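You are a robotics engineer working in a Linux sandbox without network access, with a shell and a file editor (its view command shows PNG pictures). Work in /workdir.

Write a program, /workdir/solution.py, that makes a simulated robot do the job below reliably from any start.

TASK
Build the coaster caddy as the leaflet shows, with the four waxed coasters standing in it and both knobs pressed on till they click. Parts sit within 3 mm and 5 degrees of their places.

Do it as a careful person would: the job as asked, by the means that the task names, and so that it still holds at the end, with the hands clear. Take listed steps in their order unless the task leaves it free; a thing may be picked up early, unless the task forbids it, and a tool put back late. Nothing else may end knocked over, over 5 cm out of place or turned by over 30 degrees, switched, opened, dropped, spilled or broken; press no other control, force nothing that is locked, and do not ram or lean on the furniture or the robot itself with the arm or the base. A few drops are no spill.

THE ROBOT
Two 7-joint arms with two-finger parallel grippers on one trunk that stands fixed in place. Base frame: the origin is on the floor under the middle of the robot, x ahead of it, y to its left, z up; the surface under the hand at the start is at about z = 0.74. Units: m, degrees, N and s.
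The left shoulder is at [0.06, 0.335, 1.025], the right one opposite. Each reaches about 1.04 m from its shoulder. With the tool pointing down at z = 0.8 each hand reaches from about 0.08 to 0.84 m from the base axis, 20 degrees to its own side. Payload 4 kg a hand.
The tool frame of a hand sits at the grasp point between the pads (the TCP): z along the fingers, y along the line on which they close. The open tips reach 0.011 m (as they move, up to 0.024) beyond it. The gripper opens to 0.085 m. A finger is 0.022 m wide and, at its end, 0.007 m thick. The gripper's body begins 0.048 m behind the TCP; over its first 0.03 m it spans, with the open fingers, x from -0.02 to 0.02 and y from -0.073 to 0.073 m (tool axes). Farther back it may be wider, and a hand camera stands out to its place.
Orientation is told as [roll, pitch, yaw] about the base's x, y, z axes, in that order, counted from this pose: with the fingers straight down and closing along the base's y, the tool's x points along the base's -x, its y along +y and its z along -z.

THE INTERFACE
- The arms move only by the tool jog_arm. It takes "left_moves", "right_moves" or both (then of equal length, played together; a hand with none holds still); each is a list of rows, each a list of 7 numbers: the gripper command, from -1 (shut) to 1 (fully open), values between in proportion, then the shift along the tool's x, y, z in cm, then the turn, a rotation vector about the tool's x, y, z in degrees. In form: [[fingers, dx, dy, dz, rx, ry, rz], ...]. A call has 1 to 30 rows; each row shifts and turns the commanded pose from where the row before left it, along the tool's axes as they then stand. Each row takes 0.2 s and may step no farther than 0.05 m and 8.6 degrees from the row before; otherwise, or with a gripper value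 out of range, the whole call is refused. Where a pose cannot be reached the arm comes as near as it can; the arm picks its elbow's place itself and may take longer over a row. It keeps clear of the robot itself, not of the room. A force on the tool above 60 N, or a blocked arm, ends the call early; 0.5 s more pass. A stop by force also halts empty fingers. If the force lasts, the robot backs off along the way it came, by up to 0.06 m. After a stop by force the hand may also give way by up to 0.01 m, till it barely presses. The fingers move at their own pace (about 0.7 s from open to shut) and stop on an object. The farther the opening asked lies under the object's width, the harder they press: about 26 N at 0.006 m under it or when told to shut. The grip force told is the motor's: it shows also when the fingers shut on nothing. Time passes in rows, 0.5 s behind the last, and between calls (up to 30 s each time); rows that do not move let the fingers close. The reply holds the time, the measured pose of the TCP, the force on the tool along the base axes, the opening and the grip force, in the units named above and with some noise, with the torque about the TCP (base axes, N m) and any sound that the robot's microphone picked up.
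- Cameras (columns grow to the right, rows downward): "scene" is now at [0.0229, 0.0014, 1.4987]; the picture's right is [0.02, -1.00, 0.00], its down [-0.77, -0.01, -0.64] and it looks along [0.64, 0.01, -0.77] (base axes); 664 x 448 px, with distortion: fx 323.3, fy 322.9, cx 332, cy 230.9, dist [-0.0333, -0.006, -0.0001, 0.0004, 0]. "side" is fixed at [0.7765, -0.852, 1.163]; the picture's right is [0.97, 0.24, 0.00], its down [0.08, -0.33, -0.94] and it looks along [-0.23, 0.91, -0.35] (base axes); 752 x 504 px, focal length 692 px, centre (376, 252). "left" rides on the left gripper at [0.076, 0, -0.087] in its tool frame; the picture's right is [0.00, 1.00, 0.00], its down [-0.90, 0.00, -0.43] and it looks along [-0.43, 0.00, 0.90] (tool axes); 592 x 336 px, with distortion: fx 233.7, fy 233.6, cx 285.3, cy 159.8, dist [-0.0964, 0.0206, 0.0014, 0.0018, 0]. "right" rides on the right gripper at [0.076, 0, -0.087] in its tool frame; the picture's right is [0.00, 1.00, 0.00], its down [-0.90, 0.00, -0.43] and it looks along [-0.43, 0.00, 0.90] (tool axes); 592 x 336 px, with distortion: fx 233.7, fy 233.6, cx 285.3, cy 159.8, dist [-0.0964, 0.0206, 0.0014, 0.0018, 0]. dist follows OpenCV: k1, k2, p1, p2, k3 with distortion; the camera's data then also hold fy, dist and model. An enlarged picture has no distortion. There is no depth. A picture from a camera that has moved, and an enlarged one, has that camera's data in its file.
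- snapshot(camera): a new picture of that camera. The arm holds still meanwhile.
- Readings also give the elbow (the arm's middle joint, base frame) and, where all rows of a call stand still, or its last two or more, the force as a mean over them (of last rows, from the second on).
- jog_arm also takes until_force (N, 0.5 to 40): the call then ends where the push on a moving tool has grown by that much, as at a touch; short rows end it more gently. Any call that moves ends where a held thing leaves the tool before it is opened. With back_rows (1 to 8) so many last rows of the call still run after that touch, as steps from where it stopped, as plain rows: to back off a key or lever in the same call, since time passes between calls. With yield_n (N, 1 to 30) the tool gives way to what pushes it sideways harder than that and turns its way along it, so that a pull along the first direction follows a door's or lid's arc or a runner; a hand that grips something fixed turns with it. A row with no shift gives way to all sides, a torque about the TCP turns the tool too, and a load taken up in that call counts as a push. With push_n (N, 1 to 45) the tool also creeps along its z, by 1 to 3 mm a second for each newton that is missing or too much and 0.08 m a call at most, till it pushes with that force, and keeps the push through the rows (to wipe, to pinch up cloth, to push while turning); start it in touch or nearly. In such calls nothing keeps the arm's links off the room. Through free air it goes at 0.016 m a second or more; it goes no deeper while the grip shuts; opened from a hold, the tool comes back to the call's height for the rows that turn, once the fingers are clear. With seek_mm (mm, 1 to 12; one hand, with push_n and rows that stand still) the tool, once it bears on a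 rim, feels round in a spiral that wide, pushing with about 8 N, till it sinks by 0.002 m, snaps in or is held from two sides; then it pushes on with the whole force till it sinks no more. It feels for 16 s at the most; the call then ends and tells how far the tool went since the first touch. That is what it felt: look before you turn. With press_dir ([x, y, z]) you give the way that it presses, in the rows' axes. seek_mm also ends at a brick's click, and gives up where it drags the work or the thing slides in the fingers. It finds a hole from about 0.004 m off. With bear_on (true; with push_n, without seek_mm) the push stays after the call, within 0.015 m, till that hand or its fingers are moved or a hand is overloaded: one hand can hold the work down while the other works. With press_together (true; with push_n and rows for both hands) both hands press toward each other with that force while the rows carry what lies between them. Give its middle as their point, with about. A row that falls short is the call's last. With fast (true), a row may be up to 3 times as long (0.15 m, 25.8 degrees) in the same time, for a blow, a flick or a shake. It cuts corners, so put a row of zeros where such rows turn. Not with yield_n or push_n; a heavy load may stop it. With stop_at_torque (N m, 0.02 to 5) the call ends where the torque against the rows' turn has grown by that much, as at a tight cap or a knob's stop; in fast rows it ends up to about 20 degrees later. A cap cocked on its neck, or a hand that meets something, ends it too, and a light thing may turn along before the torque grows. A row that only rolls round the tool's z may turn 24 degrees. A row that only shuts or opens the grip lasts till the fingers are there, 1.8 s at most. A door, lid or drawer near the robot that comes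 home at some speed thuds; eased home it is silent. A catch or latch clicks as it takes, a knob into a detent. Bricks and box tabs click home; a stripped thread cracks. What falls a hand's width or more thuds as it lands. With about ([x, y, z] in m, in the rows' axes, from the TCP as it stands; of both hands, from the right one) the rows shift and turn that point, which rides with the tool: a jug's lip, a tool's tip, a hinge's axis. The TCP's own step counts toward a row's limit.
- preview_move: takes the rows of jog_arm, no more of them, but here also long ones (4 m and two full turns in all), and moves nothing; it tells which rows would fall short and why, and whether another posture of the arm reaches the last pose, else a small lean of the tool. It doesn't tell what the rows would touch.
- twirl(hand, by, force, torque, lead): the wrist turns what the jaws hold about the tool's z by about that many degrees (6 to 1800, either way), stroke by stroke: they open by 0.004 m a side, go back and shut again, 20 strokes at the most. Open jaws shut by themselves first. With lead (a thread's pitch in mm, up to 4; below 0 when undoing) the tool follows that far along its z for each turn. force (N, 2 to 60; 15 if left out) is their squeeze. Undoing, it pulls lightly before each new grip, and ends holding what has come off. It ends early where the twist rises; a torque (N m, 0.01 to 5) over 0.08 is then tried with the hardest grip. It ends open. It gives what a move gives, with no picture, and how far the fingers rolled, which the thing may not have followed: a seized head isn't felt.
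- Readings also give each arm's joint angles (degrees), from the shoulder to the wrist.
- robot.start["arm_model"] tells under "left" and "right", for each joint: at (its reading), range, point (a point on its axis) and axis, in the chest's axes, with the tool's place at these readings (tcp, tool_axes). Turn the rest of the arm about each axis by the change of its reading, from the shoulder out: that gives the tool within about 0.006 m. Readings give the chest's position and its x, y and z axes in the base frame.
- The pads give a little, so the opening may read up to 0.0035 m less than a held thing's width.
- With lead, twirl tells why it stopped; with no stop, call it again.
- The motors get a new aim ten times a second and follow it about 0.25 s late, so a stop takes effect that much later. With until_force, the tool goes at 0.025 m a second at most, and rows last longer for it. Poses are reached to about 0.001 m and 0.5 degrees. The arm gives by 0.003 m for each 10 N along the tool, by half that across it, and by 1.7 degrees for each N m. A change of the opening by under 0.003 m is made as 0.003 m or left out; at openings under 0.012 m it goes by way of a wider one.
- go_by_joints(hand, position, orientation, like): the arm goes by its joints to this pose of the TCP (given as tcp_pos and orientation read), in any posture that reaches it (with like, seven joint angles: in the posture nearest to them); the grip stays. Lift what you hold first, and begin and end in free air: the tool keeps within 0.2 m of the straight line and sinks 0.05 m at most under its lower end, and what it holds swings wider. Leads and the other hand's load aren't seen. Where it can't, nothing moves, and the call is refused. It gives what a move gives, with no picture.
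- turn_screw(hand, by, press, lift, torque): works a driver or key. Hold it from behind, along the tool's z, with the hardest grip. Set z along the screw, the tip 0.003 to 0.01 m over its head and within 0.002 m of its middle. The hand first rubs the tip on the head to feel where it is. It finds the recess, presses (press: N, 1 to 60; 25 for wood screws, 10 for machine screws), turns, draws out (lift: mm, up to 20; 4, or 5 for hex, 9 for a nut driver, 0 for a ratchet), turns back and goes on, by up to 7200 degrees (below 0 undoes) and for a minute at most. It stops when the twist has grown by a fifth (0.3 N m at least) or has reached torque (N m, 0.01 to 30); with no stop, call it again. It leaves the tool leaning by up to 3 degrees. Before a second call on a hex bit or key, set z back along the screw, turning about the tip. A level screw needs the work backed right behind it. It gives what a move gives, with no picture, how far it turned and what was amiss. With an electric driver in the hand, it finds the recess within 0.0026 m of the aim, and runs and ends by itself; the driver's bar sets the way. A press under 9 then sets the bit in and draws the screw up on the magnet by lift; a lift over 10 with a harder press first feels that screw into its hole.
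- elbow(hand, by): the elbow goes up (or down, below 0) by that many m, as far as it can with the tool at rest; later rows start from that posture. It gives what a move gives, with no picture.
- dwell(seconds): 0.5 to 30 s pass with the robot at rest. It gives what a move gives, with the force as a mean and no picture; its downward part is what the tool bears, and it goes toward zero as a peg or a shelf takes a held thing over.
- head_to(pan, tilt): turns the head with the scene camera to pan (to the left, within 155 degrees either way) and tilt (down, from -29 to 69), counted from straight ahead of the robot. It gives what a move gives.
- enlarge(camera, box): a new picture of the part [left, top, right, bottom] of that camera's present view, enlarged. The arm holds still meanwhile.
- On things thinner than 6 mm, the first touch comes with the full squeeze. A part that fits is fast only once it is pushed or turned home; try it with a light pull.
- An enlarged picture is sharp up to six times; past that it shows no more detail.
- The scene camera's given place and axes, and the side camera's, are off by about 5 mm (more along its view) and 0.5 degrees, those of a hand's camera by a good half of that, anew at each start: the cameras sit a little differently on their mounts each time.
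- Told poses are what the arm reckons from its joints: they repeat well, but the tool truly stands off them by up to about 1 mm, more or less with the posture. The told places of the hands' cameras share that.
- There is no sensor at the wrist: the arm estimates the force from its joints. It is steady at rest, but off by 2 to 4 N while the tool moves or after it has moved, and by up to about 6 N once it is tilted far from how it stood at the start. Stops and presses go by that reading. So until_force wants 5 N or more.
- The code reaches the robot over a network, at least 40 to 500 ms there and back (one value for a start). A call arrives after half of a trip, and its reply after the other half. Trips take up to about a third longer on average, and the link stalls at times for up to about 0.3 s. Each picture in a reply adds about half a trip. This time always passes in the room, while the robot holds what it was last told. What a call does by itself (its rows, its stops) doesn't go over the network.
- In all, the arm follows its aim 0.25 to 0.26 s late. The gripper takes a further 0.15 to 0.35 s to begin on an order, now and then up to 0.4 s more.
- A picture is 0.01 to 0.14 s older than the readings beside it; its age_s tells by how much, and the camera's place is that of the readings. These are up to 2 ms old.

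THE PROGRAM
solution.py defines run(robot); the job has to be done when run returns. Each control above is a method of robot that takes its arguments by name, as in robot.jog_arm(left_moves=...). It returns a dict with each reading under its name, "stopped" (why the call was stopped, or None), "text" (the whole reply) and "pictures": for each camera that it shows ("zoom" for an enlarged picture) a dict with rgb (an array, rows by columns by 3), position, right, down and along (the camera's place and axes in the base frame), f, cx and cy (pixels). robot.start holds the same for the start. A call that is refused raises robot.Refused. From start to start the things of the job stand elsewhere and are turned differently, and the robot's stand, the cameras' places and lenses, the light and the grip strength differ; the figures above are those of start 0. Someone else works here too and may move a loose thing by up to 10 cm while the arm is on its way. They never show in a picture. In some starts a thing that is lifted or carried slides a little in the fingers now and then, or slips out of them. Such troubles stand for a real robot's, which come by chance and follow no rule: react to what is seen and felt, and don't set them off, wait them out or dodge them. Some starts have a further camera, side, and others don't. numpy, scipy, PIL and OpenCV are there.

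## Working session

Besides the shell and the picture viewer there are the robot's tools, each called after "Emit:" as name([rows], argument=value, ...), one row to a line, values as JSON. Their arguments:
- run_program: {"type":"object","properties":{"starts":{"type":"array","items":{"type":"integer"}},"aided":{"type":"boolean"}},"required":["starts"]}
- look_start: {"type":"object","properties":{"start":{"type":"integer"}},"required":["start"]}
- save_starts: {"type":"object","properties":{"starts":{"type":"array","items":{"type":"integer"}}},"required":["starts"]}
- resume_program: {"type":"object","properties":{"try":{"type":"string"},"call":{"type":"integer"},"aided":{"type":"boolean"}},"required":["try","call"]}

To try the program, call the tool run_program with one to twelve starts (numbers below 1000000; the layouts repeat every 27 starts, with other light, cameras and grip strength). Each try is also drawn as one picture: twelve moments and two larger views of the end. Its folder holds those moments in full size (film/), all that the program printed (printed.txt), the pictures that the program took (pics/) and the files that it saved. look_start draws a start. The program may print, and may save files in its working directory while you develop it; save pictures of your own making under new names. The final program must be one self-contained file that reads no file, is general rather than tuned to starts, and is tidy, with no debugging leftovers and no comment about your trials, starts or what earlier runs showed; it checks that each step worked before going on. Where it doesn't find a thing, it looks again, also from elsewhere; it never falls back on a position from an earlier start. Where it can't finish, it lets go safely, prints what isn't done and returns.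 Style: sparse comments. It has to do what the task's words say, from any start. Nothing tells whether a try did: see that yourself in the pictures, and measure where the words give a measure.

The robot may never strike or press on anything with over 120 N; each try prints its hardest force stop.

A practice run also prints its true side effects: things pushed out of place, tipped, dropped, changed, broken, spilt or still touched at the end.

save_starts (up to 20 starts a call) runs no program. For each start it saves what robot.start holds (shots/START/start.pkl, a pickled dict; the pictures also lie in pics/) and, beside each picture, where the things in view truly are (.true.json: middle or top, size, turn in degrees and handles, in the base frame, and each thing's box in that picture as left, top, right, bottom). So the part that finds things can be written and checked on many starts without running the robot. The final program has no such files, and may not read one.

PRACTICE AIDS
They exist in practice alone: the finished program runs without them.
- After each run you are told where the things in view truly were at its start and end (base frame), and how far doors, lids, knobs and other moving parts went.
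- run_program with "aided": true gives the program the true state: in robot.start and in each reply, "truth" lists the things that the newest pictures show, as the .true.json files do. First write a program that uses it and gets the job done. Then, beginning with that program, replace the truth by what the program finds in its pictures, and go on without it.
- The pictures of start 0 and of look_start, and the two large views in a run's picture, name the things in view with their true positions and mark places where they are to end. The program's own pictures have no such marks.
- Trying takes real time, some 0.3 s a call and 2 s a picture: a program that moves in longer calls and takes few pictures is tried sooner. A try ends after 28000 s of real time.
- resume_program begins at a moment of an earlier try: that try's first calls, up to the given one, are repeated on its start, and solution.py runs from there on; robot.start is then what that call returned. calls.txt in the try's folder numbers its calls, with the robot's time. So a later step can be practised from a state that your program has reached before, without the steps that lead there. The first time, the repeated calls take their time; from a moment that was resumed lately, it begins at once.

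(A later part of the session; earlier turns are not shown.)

```bash
cd /workdir && cat dev/p4_kit.py
```

```text
# ---------------------------------------------------------------- the steps of the leaflet

@dataclass(eq=False)
class Grip:
    cost: float
    width: float
    T: np.ndarray  # the tool in the frame of the held part
    rock: np.ndarray  # how the part tips as the fingers close


@dataclass(eq=False)
class Kind:
    name: str
    wood: str
    seats: list  # on the base
    hover: float  # this far over its seat it is still free
    gates: dict  # heights over the seat (mm) where it may catch, with its play there in x and y (mm)
    grips: list
    side_grips: list = field(default_factory=list)  # to set it up when it has fallen over
    turns: tuple = (0, 180)
    tilts: tuple = (0,)
    way_in: tuple = ((0, 0, 0),)  # at a height (mm): its shift (mm) and its slope toward the gripped end
    proud: float = 0.0065  # stopped higher over its seat, it isn't home

    @property
    def shape(self):
        return SHAPES[self.name]


def grip_at(width, x, z, yaw, lean, roll=0, best=0, cost=0.0):
    """The grip with the middle of the finger tips at x, z (mm) of a part."""
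    T = pose(yaw=yaw) @ tool((x * MM, 0, z * MM), 0, lean)
    rock = pose((0, 0, 0.011), roll=roll) @ pose((0, 0, -0.011))
    return Grip(cost + abs(lean - best) / 40 + 0.3 * (lean < 0) + abs(roll) / 10, width * MM, shifted(T, -TIP * T[:3, 2]), rock)


def sine(angle):
    return np.sin(np.radians(angle))


def low_grips(width, floor, yaws, shifts=(0,), rolls=(0,)):
    return [grip_at(width, x + 3 * sine(lean), floor + 8 * abs(sine(lean)) + 12 * abs(sine(roll)), yaw, lean, roll, cost=abs(x) / 60)
            for yaw, x, roll, lean in product(yaws, shifts, rolls, (0, 12, 24, 36, -12, -24, -36))]


def side_grips(width, places):
    return [grip_at(width, side * x, z, yaw, side * lean, best=side * 45)
            for (x, z, lean), side, yaw in product(places, (1, -1), (90, 270))]


END = Kind("end piece", "pale", [pose((x * MM, 0, 0), 90) for x in (-66, 66)], 0.030, {13.5: (0.9, 0.7)},
           [grip_at(12, 20 * sine(lean), 99, yaw, lean) for yaw in (0, 180) for lean in (0, 12, 22, 32, -12, -22, -32)],
           side_grips(30, [(-4.5, 115, 30), (-2.8, 117, 45), (-0.5, 122, 60), (2, 124, 75), (4.5, 124, 88)]))
RAIL = Kind("rail", "walnut", [pose((0, y * MM, 0.016)) for y in (-55, 55)], 0.040,
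            {23.5: (9, 0.6), 16: (9, 0.6), 11.5: (0.5, 1.5), 4.5: (0.5, 1.5)},
            low_grips(10, 5, (0, 180), (0, -25, 25), (0, -9, 9, -18, 18)), way_in=((0, 0, 0), (7, 0, 3)), proud=0.0018)
# A coaster's gripped corner goes in first and leans on the groove's end, so that the far corner clears.
COASTER = Kind("coaster", "pale", [pose((x * MM, 0, -0.014), 90) for x in (-39, -13, 13, 39)], 0.070,
               {56: (2.0, 9), 18: (1.8, 0.45), 11.5: (1.5, 0.6)},
               [grip_at(15, x, 80, yaw, lean, best=20) for yaw in (0, 180)
                for x, lean in ((-33, 30), (-35, 20), (-36, 10), (0, 0), (33, -30), (35, -20))],
               tilts=(0, -2, 2), way_in=((4, 1.6, 0), (11.6, 2.4, 5), (14, -1.2, 5), (24, -1.2, 5), (48, 0.5, 5)))
BAR = Kind("handle bar", "walnut", [pose((0, 0, 0.132))], 0.040, {22: (1.0, 1.0)}, low_grips(26, 2.5, (0, 180), (0, -25, 25)))
KNOB = Kind("knob", "walnut", [pose((x * MM, 0, 0.144)) for x in (-66, 66)], 0.034, {10: (0.8, 0.8)},
            low_grips(20, 4, range(0, 360, 30)), side_grips(20, [(0, 9.5, 45), (2, 11, 60)]),
            turns=tuple(range(0, 360, 30)), proud=0.0045)
STEPS = [END, RAIL, COASTER, BAR, KNOB]
LOW_THINGS = slab(rectangle(-100, 1400, -900, 900), 700, TABLE / MM + 12)
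HOLDERS = {"rack": (COASTER, [pose((0, y * MM, -0.015)) for y in (-69, -23, 23, 69)]),
           "stand": (END, [pose((0, y * MM, 0)) for y in (-32, 32)])}


@dataclass(eq=False)
class Part:
    kind: Kind
    T: np.ndarray
    rough: bool = True
    stray: bool = False  # no longer as it was laid out

    def placed(self):
        return self.kind.shape.moved(self.T)

    def middle(self):
        return apply(self.T, self.kind.shape.middle())


def settled(kind, T):
    """A found pose, turned the most upright among like ones, and squared up if it lies on something level."""
    middle = pose(kind.shape.middle())
    alike = {COASTER: [pose(pitch=a) for a in (0, 90, 180, 270)], BAR: [pose(), pose(roll=180)],
             KNOB: [pose(yaw=a) for a in range(360)]}.get(kind, [pose()])
    C = max((T @ middle @ R for R in alike), key=lambda C: C[2, 2] + 0.01 * C[2, 1])
    axis = np.abs(C[2, :3]).argmax()
    squared = shifted(turning(C[:3, axis] * np.sign(C[2, axis]), UP) @ shifted(C, -C[:3, 3]), C[:3, 3]) @ inverse(middle)
    if kind.shape.apart(squared, C @ inverse(middle)) < 0.0035:
        for level in (TABLE, TABLE + 0.02, TABLE + 0.0055):
            drop = level - apply(squared, kind.shape.points())[:, 2].min()
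            if abs(drop) < 0.003:
                return raised(squared, drop)
    return C @ inverse(middle)


class Bench:
    """What is known of the things on the bench."""

    def __init__(self):
        self.base = None
        self.rough = {"base", "rack", "stand"}
        self.fixed = {}
        self.row = None  # the frame of the line of holders
        self.keep_off = Shape()
        self.unsure = Shape()  # where a lost part may be
        self.loose = []
        self.fitted = []  # parts with their poses on the base

    def caddy(self, without=None):
        return SHAPES["base"] + total(part.placed() for part in self.fitted if part is not without)

    def free_seats(self, kind):
        taken = [part.T for part in self.fitted if part.kind is kind]
        return [S for S in kind.seats if all(gap(S, T)[0] > 0.005 for T in taken)]

    def loose_ones(self, kind):
        return [part for part in self.loose if part.kind is kind]

    def missing(self, kind):
        return len(self.free_seats(kind)) - len(self.loose_ones(kind))

    def things(self, *without):
        """The shapes of all that is known, but for those parts and names."""
        shapes = [SHAPES[name].moved(T) for name, T in self.fixed.items() if name not in without]
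        shapes += [part.placed() for part in self.loose if part not in without]
        if self.base is not None and "base" not in without:
            shapes.append(self.caddy().moved(self.base))
        return total(shapes)

    def obstacles(self):
        return self.things() + self.keep_off + self.unsure + LOW_THINGS

    def off_bench(self, points):
        """How far these points lie outside the part of the bench that belongs to this job."""
        u, v, _ = np.moveaxis(apply(inverse(self.row), points), -1, 0)
        return np.max([-0.535 - u, u - 0.22, -0.235 - v, v - 0.25], 0)

    def relief(self, *without):
        exact = [name for name in ("base", "rack", "stand") if name not in self.rough]
        racked = [part for part in self.loose if part.kind.wood == "pale" and not part.rough]
        others = [item for item in (*self.fixed, "base", *self.loose) if item not in exact + racked]
        return Relief(pose((*self.base[:2, 3], 0), heading(self.base)), self.off_bench, (self.things(*others, *without), 0.007),
                      (self.things(*exact, *racked, *without) + self.keep_off + LOW_THINGS, 0.02))

    def room(self, T, opening, *without):
        """How much room the hand has at T and on its way up, told up to 12 mm."""
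        hands = [hand_shape(opening).moved(drawn_back(T, z)) for z in (0, 0.015, 0.035, 0.06, 0.1, 0.15)]
        if hands[0].points()[:, 2].min() < TABLE:
            return -1.0
        things = self.things(*without)
        return min(min(clearance(hand, things, 0.012), 0.008 + 0.3 * clearance(hand, self.keep_off, 0.014)) for hand in hands)

    # -------- from the head's picture

    def lay_out(self, picture):
        """Finds the base, the holders with their parts, and the leaflet."""
        self.base, self.fixed, self.loose = None, {}, []
        if not self.find_base(picture):
            return False
        for name, (kind, slots) in HOLDERS.items():
            body = total(kind.shape.moved(S) for S in slots)
            found = detect(picture, SHAPES[name] + body, kind.wood, pose((0, 0, TABLE + 0.02)), self.things(), body)
            if not found:
                return False
            self.fixed[name] = found.T
            self.loose += [Part(kind, found.T @ S) for S in slots]
        along = self.fixed["stand"][:3, 3] - self.fixed["rack"][:3, 3]
        for part in self.loose:
            if part.T[:3, 1] @ along > 0:  # the cork faces away from the stand
                part.T = part.T @ pose(yaw=180)
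        self.row = row = pose((*self.fixed["stand"][:2, 3], TABLE), np.degrees(np.arctan2(along[1], along[0])))
        self.fixed["leaflet"] = search(picture, SHAPES["leaflet"], row @ pose((-0.225, 0.103, 0)), 0.09, 6,
                                       self.things(), 0.004)[1]
        # Beyond the stand are the hoses, valves and sign of another job; behind the bench is a wall.
        zones = [(165, 500, -220, 50, 16), (160, 500, 50, 200, 130), (190, 500, 160, 200, 420), (-600, 500, 320, 360, 600)]
        self.keep_off = total(slab(rectangle(*zone[:4]), 0, zone[4]) for zone in zones).moved(row)
        return True

    def find_base(self, picture):
        found = detect(picture, self.caddy(), "pale", pose((0, 0, TABLE + 0.02)), self.things("base"), SHAPES["base"],
                       360 if self.fitted else 180)
        if found and self.base is not None and not self.fitted and gap(found.T, self.base)[1] > 90:
            found.T = found.T @ pose(yaw=180)
        if found:
            self.base = found.T
        return bool(found)

    def find_loose(self, picture, rough, kinds=(BAR, RAIL, KNOB)):
        for kind in kinds:
            for _ in range(self.missing(kind)):
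                found = detect(picture, kind.shape, kind.wood, pose((0, 0, TABLE)), self.things(), turn=6 if kind is KNOB else 180)
                if not found:
                    break
                self.loose.append(Part(kind, found.T, rough))

    def unexplained(self, picture, kind):
        """The two places where the most of this kind's wood shows though nothing known is there."""
        places = BENCH[self.off_bench(BENCH) < 0]
        known = 1 - picture.without(np.ones(picture.size[::-1], np.float32), self.things())
        size = int(0.02 / picture.pixel_size(self.base[:3, 3])) | 1
        image = cv2.blur(picture.woods[kind.wood] * (1 - cv2.dilate(known, np.ones((size, size)))), (size, size))
        scores, found = likeness(picture, image, 0.01 * UP[None], places), []
        while len(found) < 2 and scores.max() > 0.1:
            found.append(places[scores.argmax()] + 0.02 * UP)
            scores[norm(places - found[-1]) < 0.12] = 0
        return found

    # -------- from the hands' pictures

    def check_base(self, picture, screens=Shape()):
        """Follows the caddy; False if it should show there and doesn't."""
        screens = screens + self.things("base")
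        if len(picture.visible(self.caddy().moved(self.base), screens)) < 80:
            return True
        for span in (0.025,) if "base" in self.rough else (0.0, 0.025):
            found = refit(picture, self.caddy(), self.base, screens, span, 6)
            if found.support > 0.5:
                self.base = found.T
                self.rough.discard("base")
                return True
        return self.find_base(picture)

    def check_holders(self, picture):
        for name, (kind, _) in HOLDERS.items():
            T = self.fixed[name]
            parts = [part for part in self.loose_ones(kind) if part.rough]
            shape = SHAPES[name] + total(part.placed() for part in parts).moved(inverse(T))
            screens = self.things(name, *parts)
            if name in self.rough and len(picture.visible(shape.moved(T), screens)) > 150:
                found = refit(picture, shape, T, screens, 0.022, 4)
                if found.support > 0.5:
                    self.fixed[name] = found.T
                    self.rough.discard(name)
                    for part in parts:
                        part.T, part.rough = found.T @ inverse(T) @ part.T, False

    def check_part(self, picture, part):
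        screens = self.things(part)
        for span in (0.025,) if part.rough else (0.0, 0.012):
            found = refit(picture, part.kind.shape, part.T, screens, span, 0 if part.kind is KNOB else 8)
            if found.seen > 8 and found.support * wood_share(picture, found.placed(), part.kind.wood, screens) > 0.42:
                part.T, part.rough = found.T, False
                return True
        return False

    def update(self, picture, wanted=None):
        """Follows all that the picture shows well, and drops what is no longer there."""
        self.check_holders(picture)
        base_seen = self.check_base(picture)
        for part in list(self.loose):
            if part is wanted or (part.kind.wood == "walnut" and shown(picture, part.placed(), self.things(part)) > 0.8):
                if not self.check_part(picture, part):
                    self.loose.remove(part)
        self.find_loose(picture, False)
        return base_seen

    def find_stray(self, pictures, kind, spot):
        """Finds a part however it lies near this spot, and notes it as loose, or as fitted if it is in its seat."""
        rolls, pitches = (range(0, 360, 90), (0,)) if kind is KNOB else (range(0, 360, 15), (0, -14, 14))
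        found = locate(pictures, kind.shape, kind.wood, spot, self.things(), rolls, pitches)
        if not found or found.score < 0.35:
            return False
        T = found.T
        if kind is COASTER:
            front, back = (0.3 if amount is None else amount for amount in engraving(pictures, T, self.things()))
            T = T @ pose(yaw=180 * (back > front))
        T, self.unsure = settled(kind, T), Shape()
        for S, turn in product(self.free_seats(kind), (0, 180)):
            seat = S @ pose(yaw=heading(inverse(self.base @ S) @ T) if kind is KNOB else turn)
            if kind.shape.apart(self.base @ seat, T) < 0.0035:
                self.fitted.append(Part(kind, seat))
                return True
        self.loose.append(Part(kind, T, False, True))
        return True
```

```bash
cd /workdir && cat dev/p5_job.py
```

```text
# ---------------------------------------------------------------- the job

class Odds:
    """Where an opening may lie (mm), judged by the touches that have missed it."""
    GRID = np.moveaxis(np.indices((71, 71)), 0, -1) * 0.2 - 7

    def __init__(self, about, play):
        self.about, self.play = about, np.array(play)
        self.chance = sum(share / size ** 2 * np.exp(-0.5 * (norm(self.GRID) / size) ** 2) for share, size in ((0.85, 0.9), (0.15, 2.4)))

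    def missed(self, at):
        self.chance *= 1 - 0.9 * np.prod(ramp(abs(self.GRID + self.about - at) - self.play, 0.3, -0.3), -1)

    def best(self):
        hit = ndimage.gaussian_filter(ndimage.uniform_filter(self.chance, (self.play * 10).astype(int) | 1, mode="constant"), 2)
        return self.about + self.GRID[np.unravel_index((hit * (1 - 1e-3 * norm(self.GRID))).argmax(), hit.shape)]


@dataclass
class Plan:
    arm: Arm
    part: Part
    grip: Grip
    cost: float
    seat: np.ndarray = None  # the part on the base; None if it is only to be set down elsewhere
    tilt: float = 0.0
    G: np.ndarray = None  # the part in the tool frame, while it is held

    def take(self):
        return self.part.T @ self.grip.rock @ self.grip.T

    def held(self):
        return self.arm.T @ self.G

    def squared(self):
        """The held part in the tool frame, as flat jaws leave it."""
        G = turning(self.G[:3, :3] @ self.grip.T[:3, 1], (0, 1, 0)) @ self.G
        G[:3, 3] = self.G[:3, 3] * (1, 0, 1)
        return G

    def way_in(self, height):
        """The part's pose in the frame of its seat, at this height over it."""
        heights, *values = np.transpose(self.part.kind.way_in)
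        shift, slope = (np.sign(self.grip.T[0, 3] + 1e-6) * np.interp(height / MM, heights, v) for v in values)
        return pose((shift * MM, 0, height), 0, slope, self.tilt)


class Job:
    def __init__(self, robot):
        self.robot = robot
        self.failures = (Trouble, robot.Refused)
        self.arms = [Arm(robot, side) for side in ("left", "right")]
        self.bench = Bench()
        self.holding = None  # the plan of the part in a hand
        self.spot = None  # where the part in work was last known
        self.offsets = {}  # how far across its groove the last coaster went in, for each arm and grip

    # -------- moving

    def route(self, arm, A, B):
        """A path for the open hand that rises from A, no higher than it must, and ends straight over B."""
        obstacles = self.bench.obstacles()
        for level in min(A[2, 3], B[2, 3]) + np.arange(0, 0.36, 0.025):
            start, end = (raised(T, max(0.0, level - T[2, 3])) for T in (A, B))
            across = arm.sweep(start, end)
            if all(clearance(hand_shape(OPEN).moved(T), obstacles) >= 0.03 for T in [across[-1], start] + across[:-1]):
                return line(A, start, 0.02), across
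        raise Trouble("there is no free way for the hand")

    def make_way(self, arm):
        for other in self.arms:
            if other is not arm:
                self.park(other)

    def travel(self, arm, B):
        rise, across = self.route(arm, arm.aim, B)
        self.move(arm, rise)
        arm.command = 1.0
        self.move(arm, across)

    def can_travel(self, arm, B, onward=()):
        self.make_way(arm)
        rise, across = self.route(arm, arm.aim, B)
        return arm.can_follow(rise + across + list(onward))

    def move(self, arm, path, **options):
        stopped = arm.follow(path, **options)
        self.check_hold()
        if stopped:
            raise Trouble(f"the {arm.side} hand was stopped: {stopped}")

    def park(self, arm):
        if gap(arm.T, arm.rest)[0] < 0.03:
            return
        if self.bench.row is None:
            up = raised(arm.aim, max(0.0, 1.08 - arm.T[2, 3]))
            self.move(arm, line(arm.aim, up, 0.03) + arm.sweep(up, arm.rest))
        else:
            self.travel(arm, arm.rest)

    def check_hold(self):
        plan = self.holding
        if plan:
            self.spot = apply(plan.held(), plan.part.kind.shape.middle())
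            if plan.arm.width < plan.grip.width - 0.005:
                self.holding = None
                raise Trouble(f"the {plan.part.kind.name} slipped out")

    # -------- looking

    def overview(self, pan=-8, tilt=56):
        for arm in self.arms:
            self.park(arm)
        self.robot.head_to(pan=pan, tilt=tilt)
        whole = Picture(self.robot.snapshot(camera="scene")["pictures"]["scene"])
        corners = whole.project(np.array([(0.18, 0.38, TABLE), (0.18, -0.6, TABLE), (0.8, 0.45, 1.03), (0.95, -0.5, 1.0)]))
        box = np.clip([corners.min(0), corners.max(0)], 0, whole.size).astype(int).ravel().tolist()
        return Picture(self.robot.enlarge(camera="scene", box=box)["pictures"]["zoom"])

    def survey(self):
        for arm in self.arms:
            arm.calibrate(Picture(self.robot.start["pictures"][arm.side], arm.T @ CAMERA))
        for pan, tilt in ((-8, 56), (5, 50), (-20, 62)):
            picture = self.overview(pan, tilt)
            if self.bench.lay_out(picture):
                self.bench.find_loose(picture, True)
                return
        raise Trouble("the kit wasn't found")

    def look_round(self, spot):
        """Pictures of a spot from four sides."""
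        arm = self.arms[int(spot[1] < 0.03)]
        things, obstacles = self.bench.things(), self.bench.obstacles()
        near = spot + 0.02 * (np.indices((3, 3, 2)).reshape(3, -1).T - (1, 1, 0))
        near = near[things.distance(near) > 0]
        views = []
        for yaw, lean in product(range(0, 360, 30), (0, 15, 30)):
            for back in np.arange(0.11, 0.33, 0.03):
                T = tool(spot, yaw, lean) @ pose((0, 0, -back))
                if clearance(hand_shape(OPEN).moved(T), obstacles) >= 0.03:
                    eye = apply(T, CAMERA[:3, 3])
                    hidden = np.any([solid.hides(near, eye) for solid in things.solids], 0).sum() / 18
                    views.append((2 * arm.strain(T) ** 2 + 3 * back + 2 * hidden - lean / 100, T, unit(eye - spot)))
                    break
        pictures, sides = [], []
        while views and len(pictures) < 4:
            alike = [max([np.exp(-(norm(side - other) / 0.6) ** 2) for other in sides], default=0) for _, _, side in views]
            _, T, side = views.pop(np.argmin([view[0] + 2 * a for view, a in zip(views, alike)]))
            if self.can_travel(arm, T):
                self.travel(arm, T)
                pictures.append(arm.look())
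                sides.append(side)
        return pictures

    def look_near(self, kind, spot):
        self.bench.unsure = column(spot, 0.12, spot[2] + kind.shape.reach())
        pictures = self.look_round(np.r_[spot[:2], min(spot[2], TABLE + 0.05)])
        if not all([self.bench.check_base(picture) for picture in pictures]):
            self.look_for_base()
        return len(pictures) > 1 and self.bench.find_stray(pictures, kind, spot)

    def look_for(self, kind):
        """Looks for a missing part: where it was last, then all over the bench, then at the caddy."""
        spot, self.spot = self.spot, None
        if spot is not None and self.look_near(kind, spot):
            return
        picture, before = self.overview(), self.bench.missing(kind)
        self.bench.find_loose(picture, True)
        if self.bench.missing(kind) == before:
            spots = self.bench.unexplained(picture, kind) + [self.bench.base[:3, 3] + 0.03 * UP]
            if not any(self.look_near(kind, spot) for spot in spots):
                raise Trouble(f"the {kind.name} wasn't found")

    def look_for_base(self):
        if not self.bench.find_base(self.overview()):
            raise Trouble("the base wasn't found")
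        self.bench.rough.add("base")

    def sight(self, plan):
        """Measures the held part and the caddy in one picture."""
        arm, shape = plan.arm, plan.part.kind.shape
        picture = arm.look()
        self.check_hold()
        P = follow_slide(picture, shape, plan.held(), arm.T, self.bench.things())
        plan.G = inverse(arm.T) @ P
        if not self.bench.check_base(picture, shape.moved(P)):
            raise Trouble("the caddy isn't where it was")

    # -------- planning

    def seat_choices(self, kind):
        seats = self.bench.free_seats(kind)
        done = [part.T for part in self.bench.fitted if part.kind is kind]
        if kind is COASTER:  # along the row, all facing one way
            seats = [min(seats, key=lambda S: min(gap(S, T)[0] for T in done))] if done else [seats[0], seats[-1]]
        far = max(seats, key=lambda S: gap(self.bench.base @ S, self.bench.fixed["stand"])[0])
        for S, turn, tilt in product(seats, kind.turns, kind.tilts):
            seat = S @ pose(yaw=turn)
            if not (kind is COASTER and done and gap(seat, done[0])[1] > 90):
                yield seat, tilt, 1.0 * (kind is END and S is not far) + abs(tilt) / 20

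    def goal(self, plan):
        """The tool's pose with the part in its seat."""
        return self.bench.base @ plan.seat @ pose(roll=plan.tilt) @ plan.grip.T

    def takes(self, part, grips):
        for arm, grip in product(self.arms, grips):
            plan = Plan(arm, part, grip, grip.cost)
            T = plan.take()
            if arm.lifting_strain(T) <= 1.1 and T[2, 2] < -0.35:
                plan.cost += arm.lifting_strain(T) ** 2 + gap(arm.T, T)[0] / 2 + abs(arm.winding(T) - 180 + arm.joints[6]) / 900
                yield plan

    def roomy(self, plans):
        """The cheapest of these plans that leave the hand room, with the cost of their tightness."""
        rooms, best = {}, []
        for plan in sorted(plans, key=lambda plan: plan.cost):
            if len(best) >= 6 and plan.cost > sorted(p.cost for p in best)[5]:
                break
            if plan.grip not in rooms:
                rooms[plan.grip] = self.bench.room(plan.take(), plan.grip.width + 0.016, plan.part)
            if rooms[plan.grip] > 0.0005:
                room = 0.012 if plan.seat is None else self.bench.room(self.goal(plan), plan.grip.width + 0.004, plan.part)
                plan.cost += 3 * (1 - rooms[plan.grip] / 0.012) ** 2 + 3 * (1 - room / 0.012) ** 2
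                best += [plan] if room > -0.004 else []
        return sorted(best, key=lambda plan: plan.cost)

    def plans(self, part):
        """The ways to fit this part."""
        found = []
        for start, (seat, tilt, cost) in product(self.takes(part, part.kind.grips), self.seat_choices(part.kind)):
            plan, arm = replace(start, seat=seat, tilt=tilt), start.arm
            put = self.goal(plan)
            strain = arm.lifting_strain(put)
            plan.cost += cost + strain ** 2 + abs(arm.winding(put) - arm.winding(plan.take())) / 600
            found += [plan] if strain <= 1.1 else []
        return self.roomy(found)

    def carry_way(self, plan, A, B):
        G = inverse(plan.grip.T) if plan.G is None else plan.G
        return plan.arm.lowest_way(A, B, hand_shape(plan.grip.width), plan.part.kind.shape.moved(G),
                                   self.bench.relief(plan.part), plan.G is not None)

    def seat_plan(self, parts):
        routed = []
        for plan in sorted((plan for part in parts for plan in self.plans(part)), key=lambda plan: plan.cost)[:12]:
            if len(routed) >= 3 and plan.cost + 0.3 > min(other.cost for other, _ in routed):
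                break
            on, _, toll = self.carry_way(plan, plan.take(), raised(self.goal(plan), plan.part.kind.hover))
            plan.cost += 2 * max(map(plan.arm.strain, on)) ** 2 + toll / 3
            routed.append((plan, on))
        for plan, on in sorted(routed, key=lambda pair: pair[0].cost):
            if self.can_travel(plan.arm, drawn_back(plan.take(), 0.06), [plan.take()] + on + [self.goal(plan)]):
                return plan
        return None

    def free_spots(self, plan, A, G):
        """Places where the part could stand upright and be taken again, the handiest first."""
        arm, kind, bench = plan.arm, plan.part.kind, self.bench
        places = [bench.row @ pose((u * MM, v * MM, 0), yaw)
                  for u, v, yaw in product(range(-450, 130, 30), (-165, -130, -95), range(0, 360, 30))]
        tools = [P @ inverse(G) for P in places]
        costs = [2 * arm.lifting_strain(T) ** 2 + gap(A, T)[0] * 2 + abs(arm.winding(T) - arm.winding(A)) / 300 for T in tools]
        things, found = bench.things(plan.part) + bench.keep_off, 0
        for i in np.argsort(costs):
            placed = kind.shape.moved(places[i])
            if found == 3 or costs[i] > 3.5:
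                return
            if (bench.off_bench(placed.points()).max() < -0.02 and clearance(placed, things) > 0.025
                    and bench.room(tools[i], plan.grip.width + 0.012, plan.part) > 0.008 and self.plans(Part(kind, places[i]))):
                found += 1
                yield places[i]

    def shift_plan(self, parts):
        """A way to set one of these parts down where it can be taken for fitting."""
        plans = [plan for part in parts for plan in self.roomy(self.takes(part, part.kind.grips + part.kind.side_grips))]
        for plan in sorted(plans, key=lambda plan: plan.cost)[:8]:
            for P in self.free_spots(plan, plan.take(), inverse(plan.grip.T)):
                on = self.carry_way(plan, plan.take(), P @ plan.grip.T)[0]
                if self.can_travel(plan.arm, drawn_back(plan.take(), 0.06), [plan.take()] + on + [P @ plan.grip.T]):
                    return plan
        return None

    def choose(self, kind):
        parts = self.bench.loose_ones(kind)
        strays, laid_out = [part for part in parts if part.stray], [part for part in parts if not part.stray]
        if kind.wood == "pale":  # from the open end of their holder
            laid_out = sorted(laid_out, key=lambda part: gap(part.T, self.bench.base)[0])[:1]
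        plan = self.seat_plan(strays) or self.shift_plan(strays) or self.seat_plan(laid_out) or self.shift_plan(laid_out)
        if not plan:
            raise Trouble(f"the {kind.name} can't be reached")
        return plan

    # -------- the steps

    def approach(self, kind):
        """Brings a hand over a part of this kind and looks at it; None if things aren't as planned."""
        plan = self.choose(kind)
        before, self.spot = plan.part.T, plan.part.middle()
        self.travel(plan.arm, drawn_back(plan.take(), 0.06))
        if not self.bench.update(plan.arm.look(), plan.part):
            self.look_for_base()
        elif (plan.part in self.bench.loose and gap(before, plan.part.T)[0] < 0.03
              and self.bench.room(plan.take(), plan.grip.width + 0.016, plan.part) > 0.0):
            return plan
        return None

    def take(self, plan):
        arm, part, T = plan.arm, plan.part, plan.take()
        self.bench.loose.remove(part)
        arm.command = 2 * (plan.grip.width + 0.016) / OPEN - 1
        over = drawn_back(T, min(0.15, arm.T[2, 3] - T[2, 3]))
        self.move(arm, line(arm.aim, over, 0.01) + [over] * 3)
        self.move(arm, line(over, T, 0.005), until_force=10)
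        arm.grip(0.0)
        if not -0.004 < arm.width - plan.grip.width < 0.002:
            raise Trouble(f"the fingers didn't close on the {part.kind.name}")
        plan.G = inverse(arm.T) @ part.T @ plan.grip.rock
        plan.G, self.holding = plan.squared(), plan

    def seating(self, plan, height, offset=(0, 0)):
        """The tool pose that holds the part at this height over its seat."""
        goal = self.bench.base @ plan.seat @ shifted(plan.way_in(height), np.r_[offset, 0] * MM)
        T = goal @ inverse(plan.squared())
        return shifted(T, goal[:3, 3] - (T @ plan.G)[:3, 3])

    def standing(self, plan):
        """The held part's offset from its way in (mm) and its height over its seat."""
        at = apply(inverse(self.bench.base @ plan.seat), plan.held()[:3, 3])
        return (at - plan.way_in(at[2])[:3, 3])[:2] / MM, at[2]

    def carry(self, plan):
        """Brings the held part over its seat, with a look before the narrow stretch."""
        arm = plan.arm
        for leg in range(6):
            hover = self.seating(plan, plan.part.kind.hover)
            distance, angle = gap(arm.T, hover)
            if leg and distance < 0.008 and angle < 8:
                return
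            way, roomy, _ = self.carry_way(plan, arm.aim, hover)
            self.move(arm, way[:roomy])
            if leg or len(way) - roomy < 4:
                self.move(arm, paced([arm.aim] + way[roomy:] + [hover], 0.005), until_force=9)
            self.sight(plan)
        raise Trouble(f"the {plan.part.kind.name} didn't get over its place")

    def feel_in(self, plan):
        """Lowers the held part; where it catches, tries likely places round about. True once it is home."""
        arm, kind = plan.arm, plan.part.kind
        gates = np.array(list(kind.gates)) * MM
        wanted = np.array([0.0, self.offsets.get((arm, plan.grip), 0.0)])
        aimed, height, caught, gate, odds = wanted, kind.hover, np.inf, None, None
        for _ in range(40):
            last = max([-0.006, *gates[gates + 0.004 < height] + 0.0025])
            steps = [height]
            while steps[-1] > last:
                near = any(-0.004 < steps[-1] - z < 0.005 for z in (*gates, 0.0, -0.004))
                steps.append(max(last, steps[-1] - (0.0012 if near else 0.004)))
            down = [self.seating(plan, z, aimed) for z in steps]
            lift = raised(arm.aim, max(0.0, down[0][2, 3] - arm.aim[2, 3]))
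            stopped = arm.follow([lift] + line(lift, down[0], 0.002, 1) + down, until_force=7)
            self.check_hold()
            at, height = self.standing(plan)
            if height < -0.003:  # it has slid in the fingers, or nothing is under it
                self.sight(plan)
                return gap(plan.held(), self.bench.base @ plan.seat)[0] < 0.008
            if height < kind.proud and (stopped or last < 0):
                if kind is COASTER and gap(plan.G, inverse(plan.grip.T))[0] < 0.003:
                    self.offsets[arm, plan.grip] = at[1]
                return True
            if stopped or height > last + 0.002:
                nearest = min(kind.gates, key=lambda z: abs(z - height / MM))
                if nearest == gate and height < caught - 0.004:  # it gives way in the fingers
                    return False
                if height < caught - 0.0025:
                    caught, gate, odds = height, nearest, Odds(wanted, kind.gates[nearest])
                if height < caught + 0.002:
                    odds.missed(at)
                wanted = odds.best()
                height += 0.0025
            aimed = wanted + np.clip(0.6 * (aimed - at), -1, 1)
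        return False

    def insert(self, plan):
        for _ in range(3):
            self.carry(plan)
            if self.feel_in(plan):
                return
            offset, height = self.standing(plan)
            hover = plan.part.kind.hover
            self.move(plan.arm, [self.seating(plan, z, offset) for z in np.arange(min(height, hover - 0.004) + 0.004, hover + 0.002, 0.004)])
        raise Trouble(f"the {plan.part.kind.name} didn't go home")

    def press(self, arm):
        """Presses down harder and harder; True at a click."""
        for force in (12, 22, 30):
            if "snap" not in arm.reply["text"]:
                arm.follow(line(arm.aim, raised(arm.aim, -0.0004 * force), 0.001), until_force=force)
        return "snap" in arm.reply["text"]

    def press_from_above(self, plan):
        arm = plan.arm
        arm.grip(0.0)
        touch = shifted(arm.aim, apply(self.bench.base @ plan.seat, (0, 0, 0.022)) - apply(arm.aim, (0, 0, TIP)))
        self.move(arm, line(arm.aim, raised(touch, 0.02), 0.01), until_force=10)
        arm.follow(line(arm.aim, touch, 0.002), until_force=7)
        clicked = self.press(arm)
        self.move(arm, line(arm.aim, raised(touch, 0.06), 0.008))
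        return clicked

    def let_go(self, arm):
        self.holding = None
        arm.grip(arm.width + (0.005 if abs(arm.width - 0.015) < 0.002 else 0.012))
        self.move(arm, line(arm.aim, drawn_back(arm.aim, 0.07), 0.008))

    def put_down(self, plan):
        """Stands the held part on a free spot of the bench."""
        arm, part = plan.arm, plan.part
        for P in self.free_spots(plan, arm.aim, plan.G):
            T = P @ inverse(plan.G)
            way = self.carry_way(plan, arm.aim, T)[0]
            if arm.can_follow(way + [T]):
                self.move(arm, way)
                arm.follow(line(arm.aim, raised(T, -0.012), 0.002), until_force=6)
                self.check_hold()
                self.bench.loose.append(Part(part.kind, P, False, True))
                self.let_go(arm)
                return
        raise Trouble(f"there is no place to put the {part.kind.name} down")

    def sits_right(self, plan):
        plan.arm.grip(0.05)
        picture = plan.arm.look()
        base_seen = self.bench.check_base(picture)
        screens = self.bench.things("base") + self.bench.caddy(plan.part).moved(self.bench.base)
        found = fit([picture], Guess(plan.part.kind.shape, self.bench.base @ plan.seat, spread(0.7, 0.7, 4, 0.5, 1, 0.5)), screens)
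        return base_seen and found.change[2] < (0.007 if plan.part.kind is END else 0.003) and found.match > 0.45

    def fit_one(self, kind):
        plan = self.approach(kind)
        if not plan:
            return
        self.take(plan)
        if plan.seat is None:
            self.put_down(plan)
            return
        self.insert(plan)
        clicked = kind is KNOB and self.press(plan.arm)
        self.let_go(plan.arm)
        plan.part.T = plan.seat
        self.bench.fitted.append(plan.part)
        if not (clicked or self.press_from_above(plan) if kind is KNOB else self.sits_right(plan)):
            self.bench.fitted.remove(plan.part)
            raise Trouble(f"the {kind.name} doesn't sit right")
        self.spot = None

    def free_hands(self):
        if self.holding:
            self.put_down(self.holding)
        for arm in self.arms:
            if arm.command < 0 and arm.width > 0.004 and arm.command < 2 * arm.width / OPEN - 1.2:
                self.let_go(arm)

    def do_step(self, kind):
        trouble = Trouble(f"the {kind.name} couldn't be taken")
        for _ in range(len(kind.seats) + 9):
            try:
                self.free_hands()
                if self.bench.missing(kind) and (self.spot is not None or not self.bench.loose_ones(kind)):
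                    self.look_for(kind)
                if self.bench.free_seats(kind):
                    self.fit_one(kind)
            except self.failures as failure:
                trouble = failure
            if not self.bench.free_seats(kind):
                return
        raise trouble

    def finish(self):
        for step in [self.free_hands] + [partial(self.park, arm) for arm in self.arms]:
            try:
                step()
            except self.failures as failure:
                print("The hands aren't clear:", failure)

    def build(self):
        self.survey()
        for kind in STEPS:
            self.do_step(kind)


def run(robot):
    job = Job(robot)
    try:
        job.build()
    except job.failures as failure:
        print(f"Stopped: {failure}. Not fitted:",
              ", ".join(f"{len(job.bench.free_seats(kind))} x {kind.name}" for kind in STEPS if job.bench.free_seats(kind)))
    job.finish()
```

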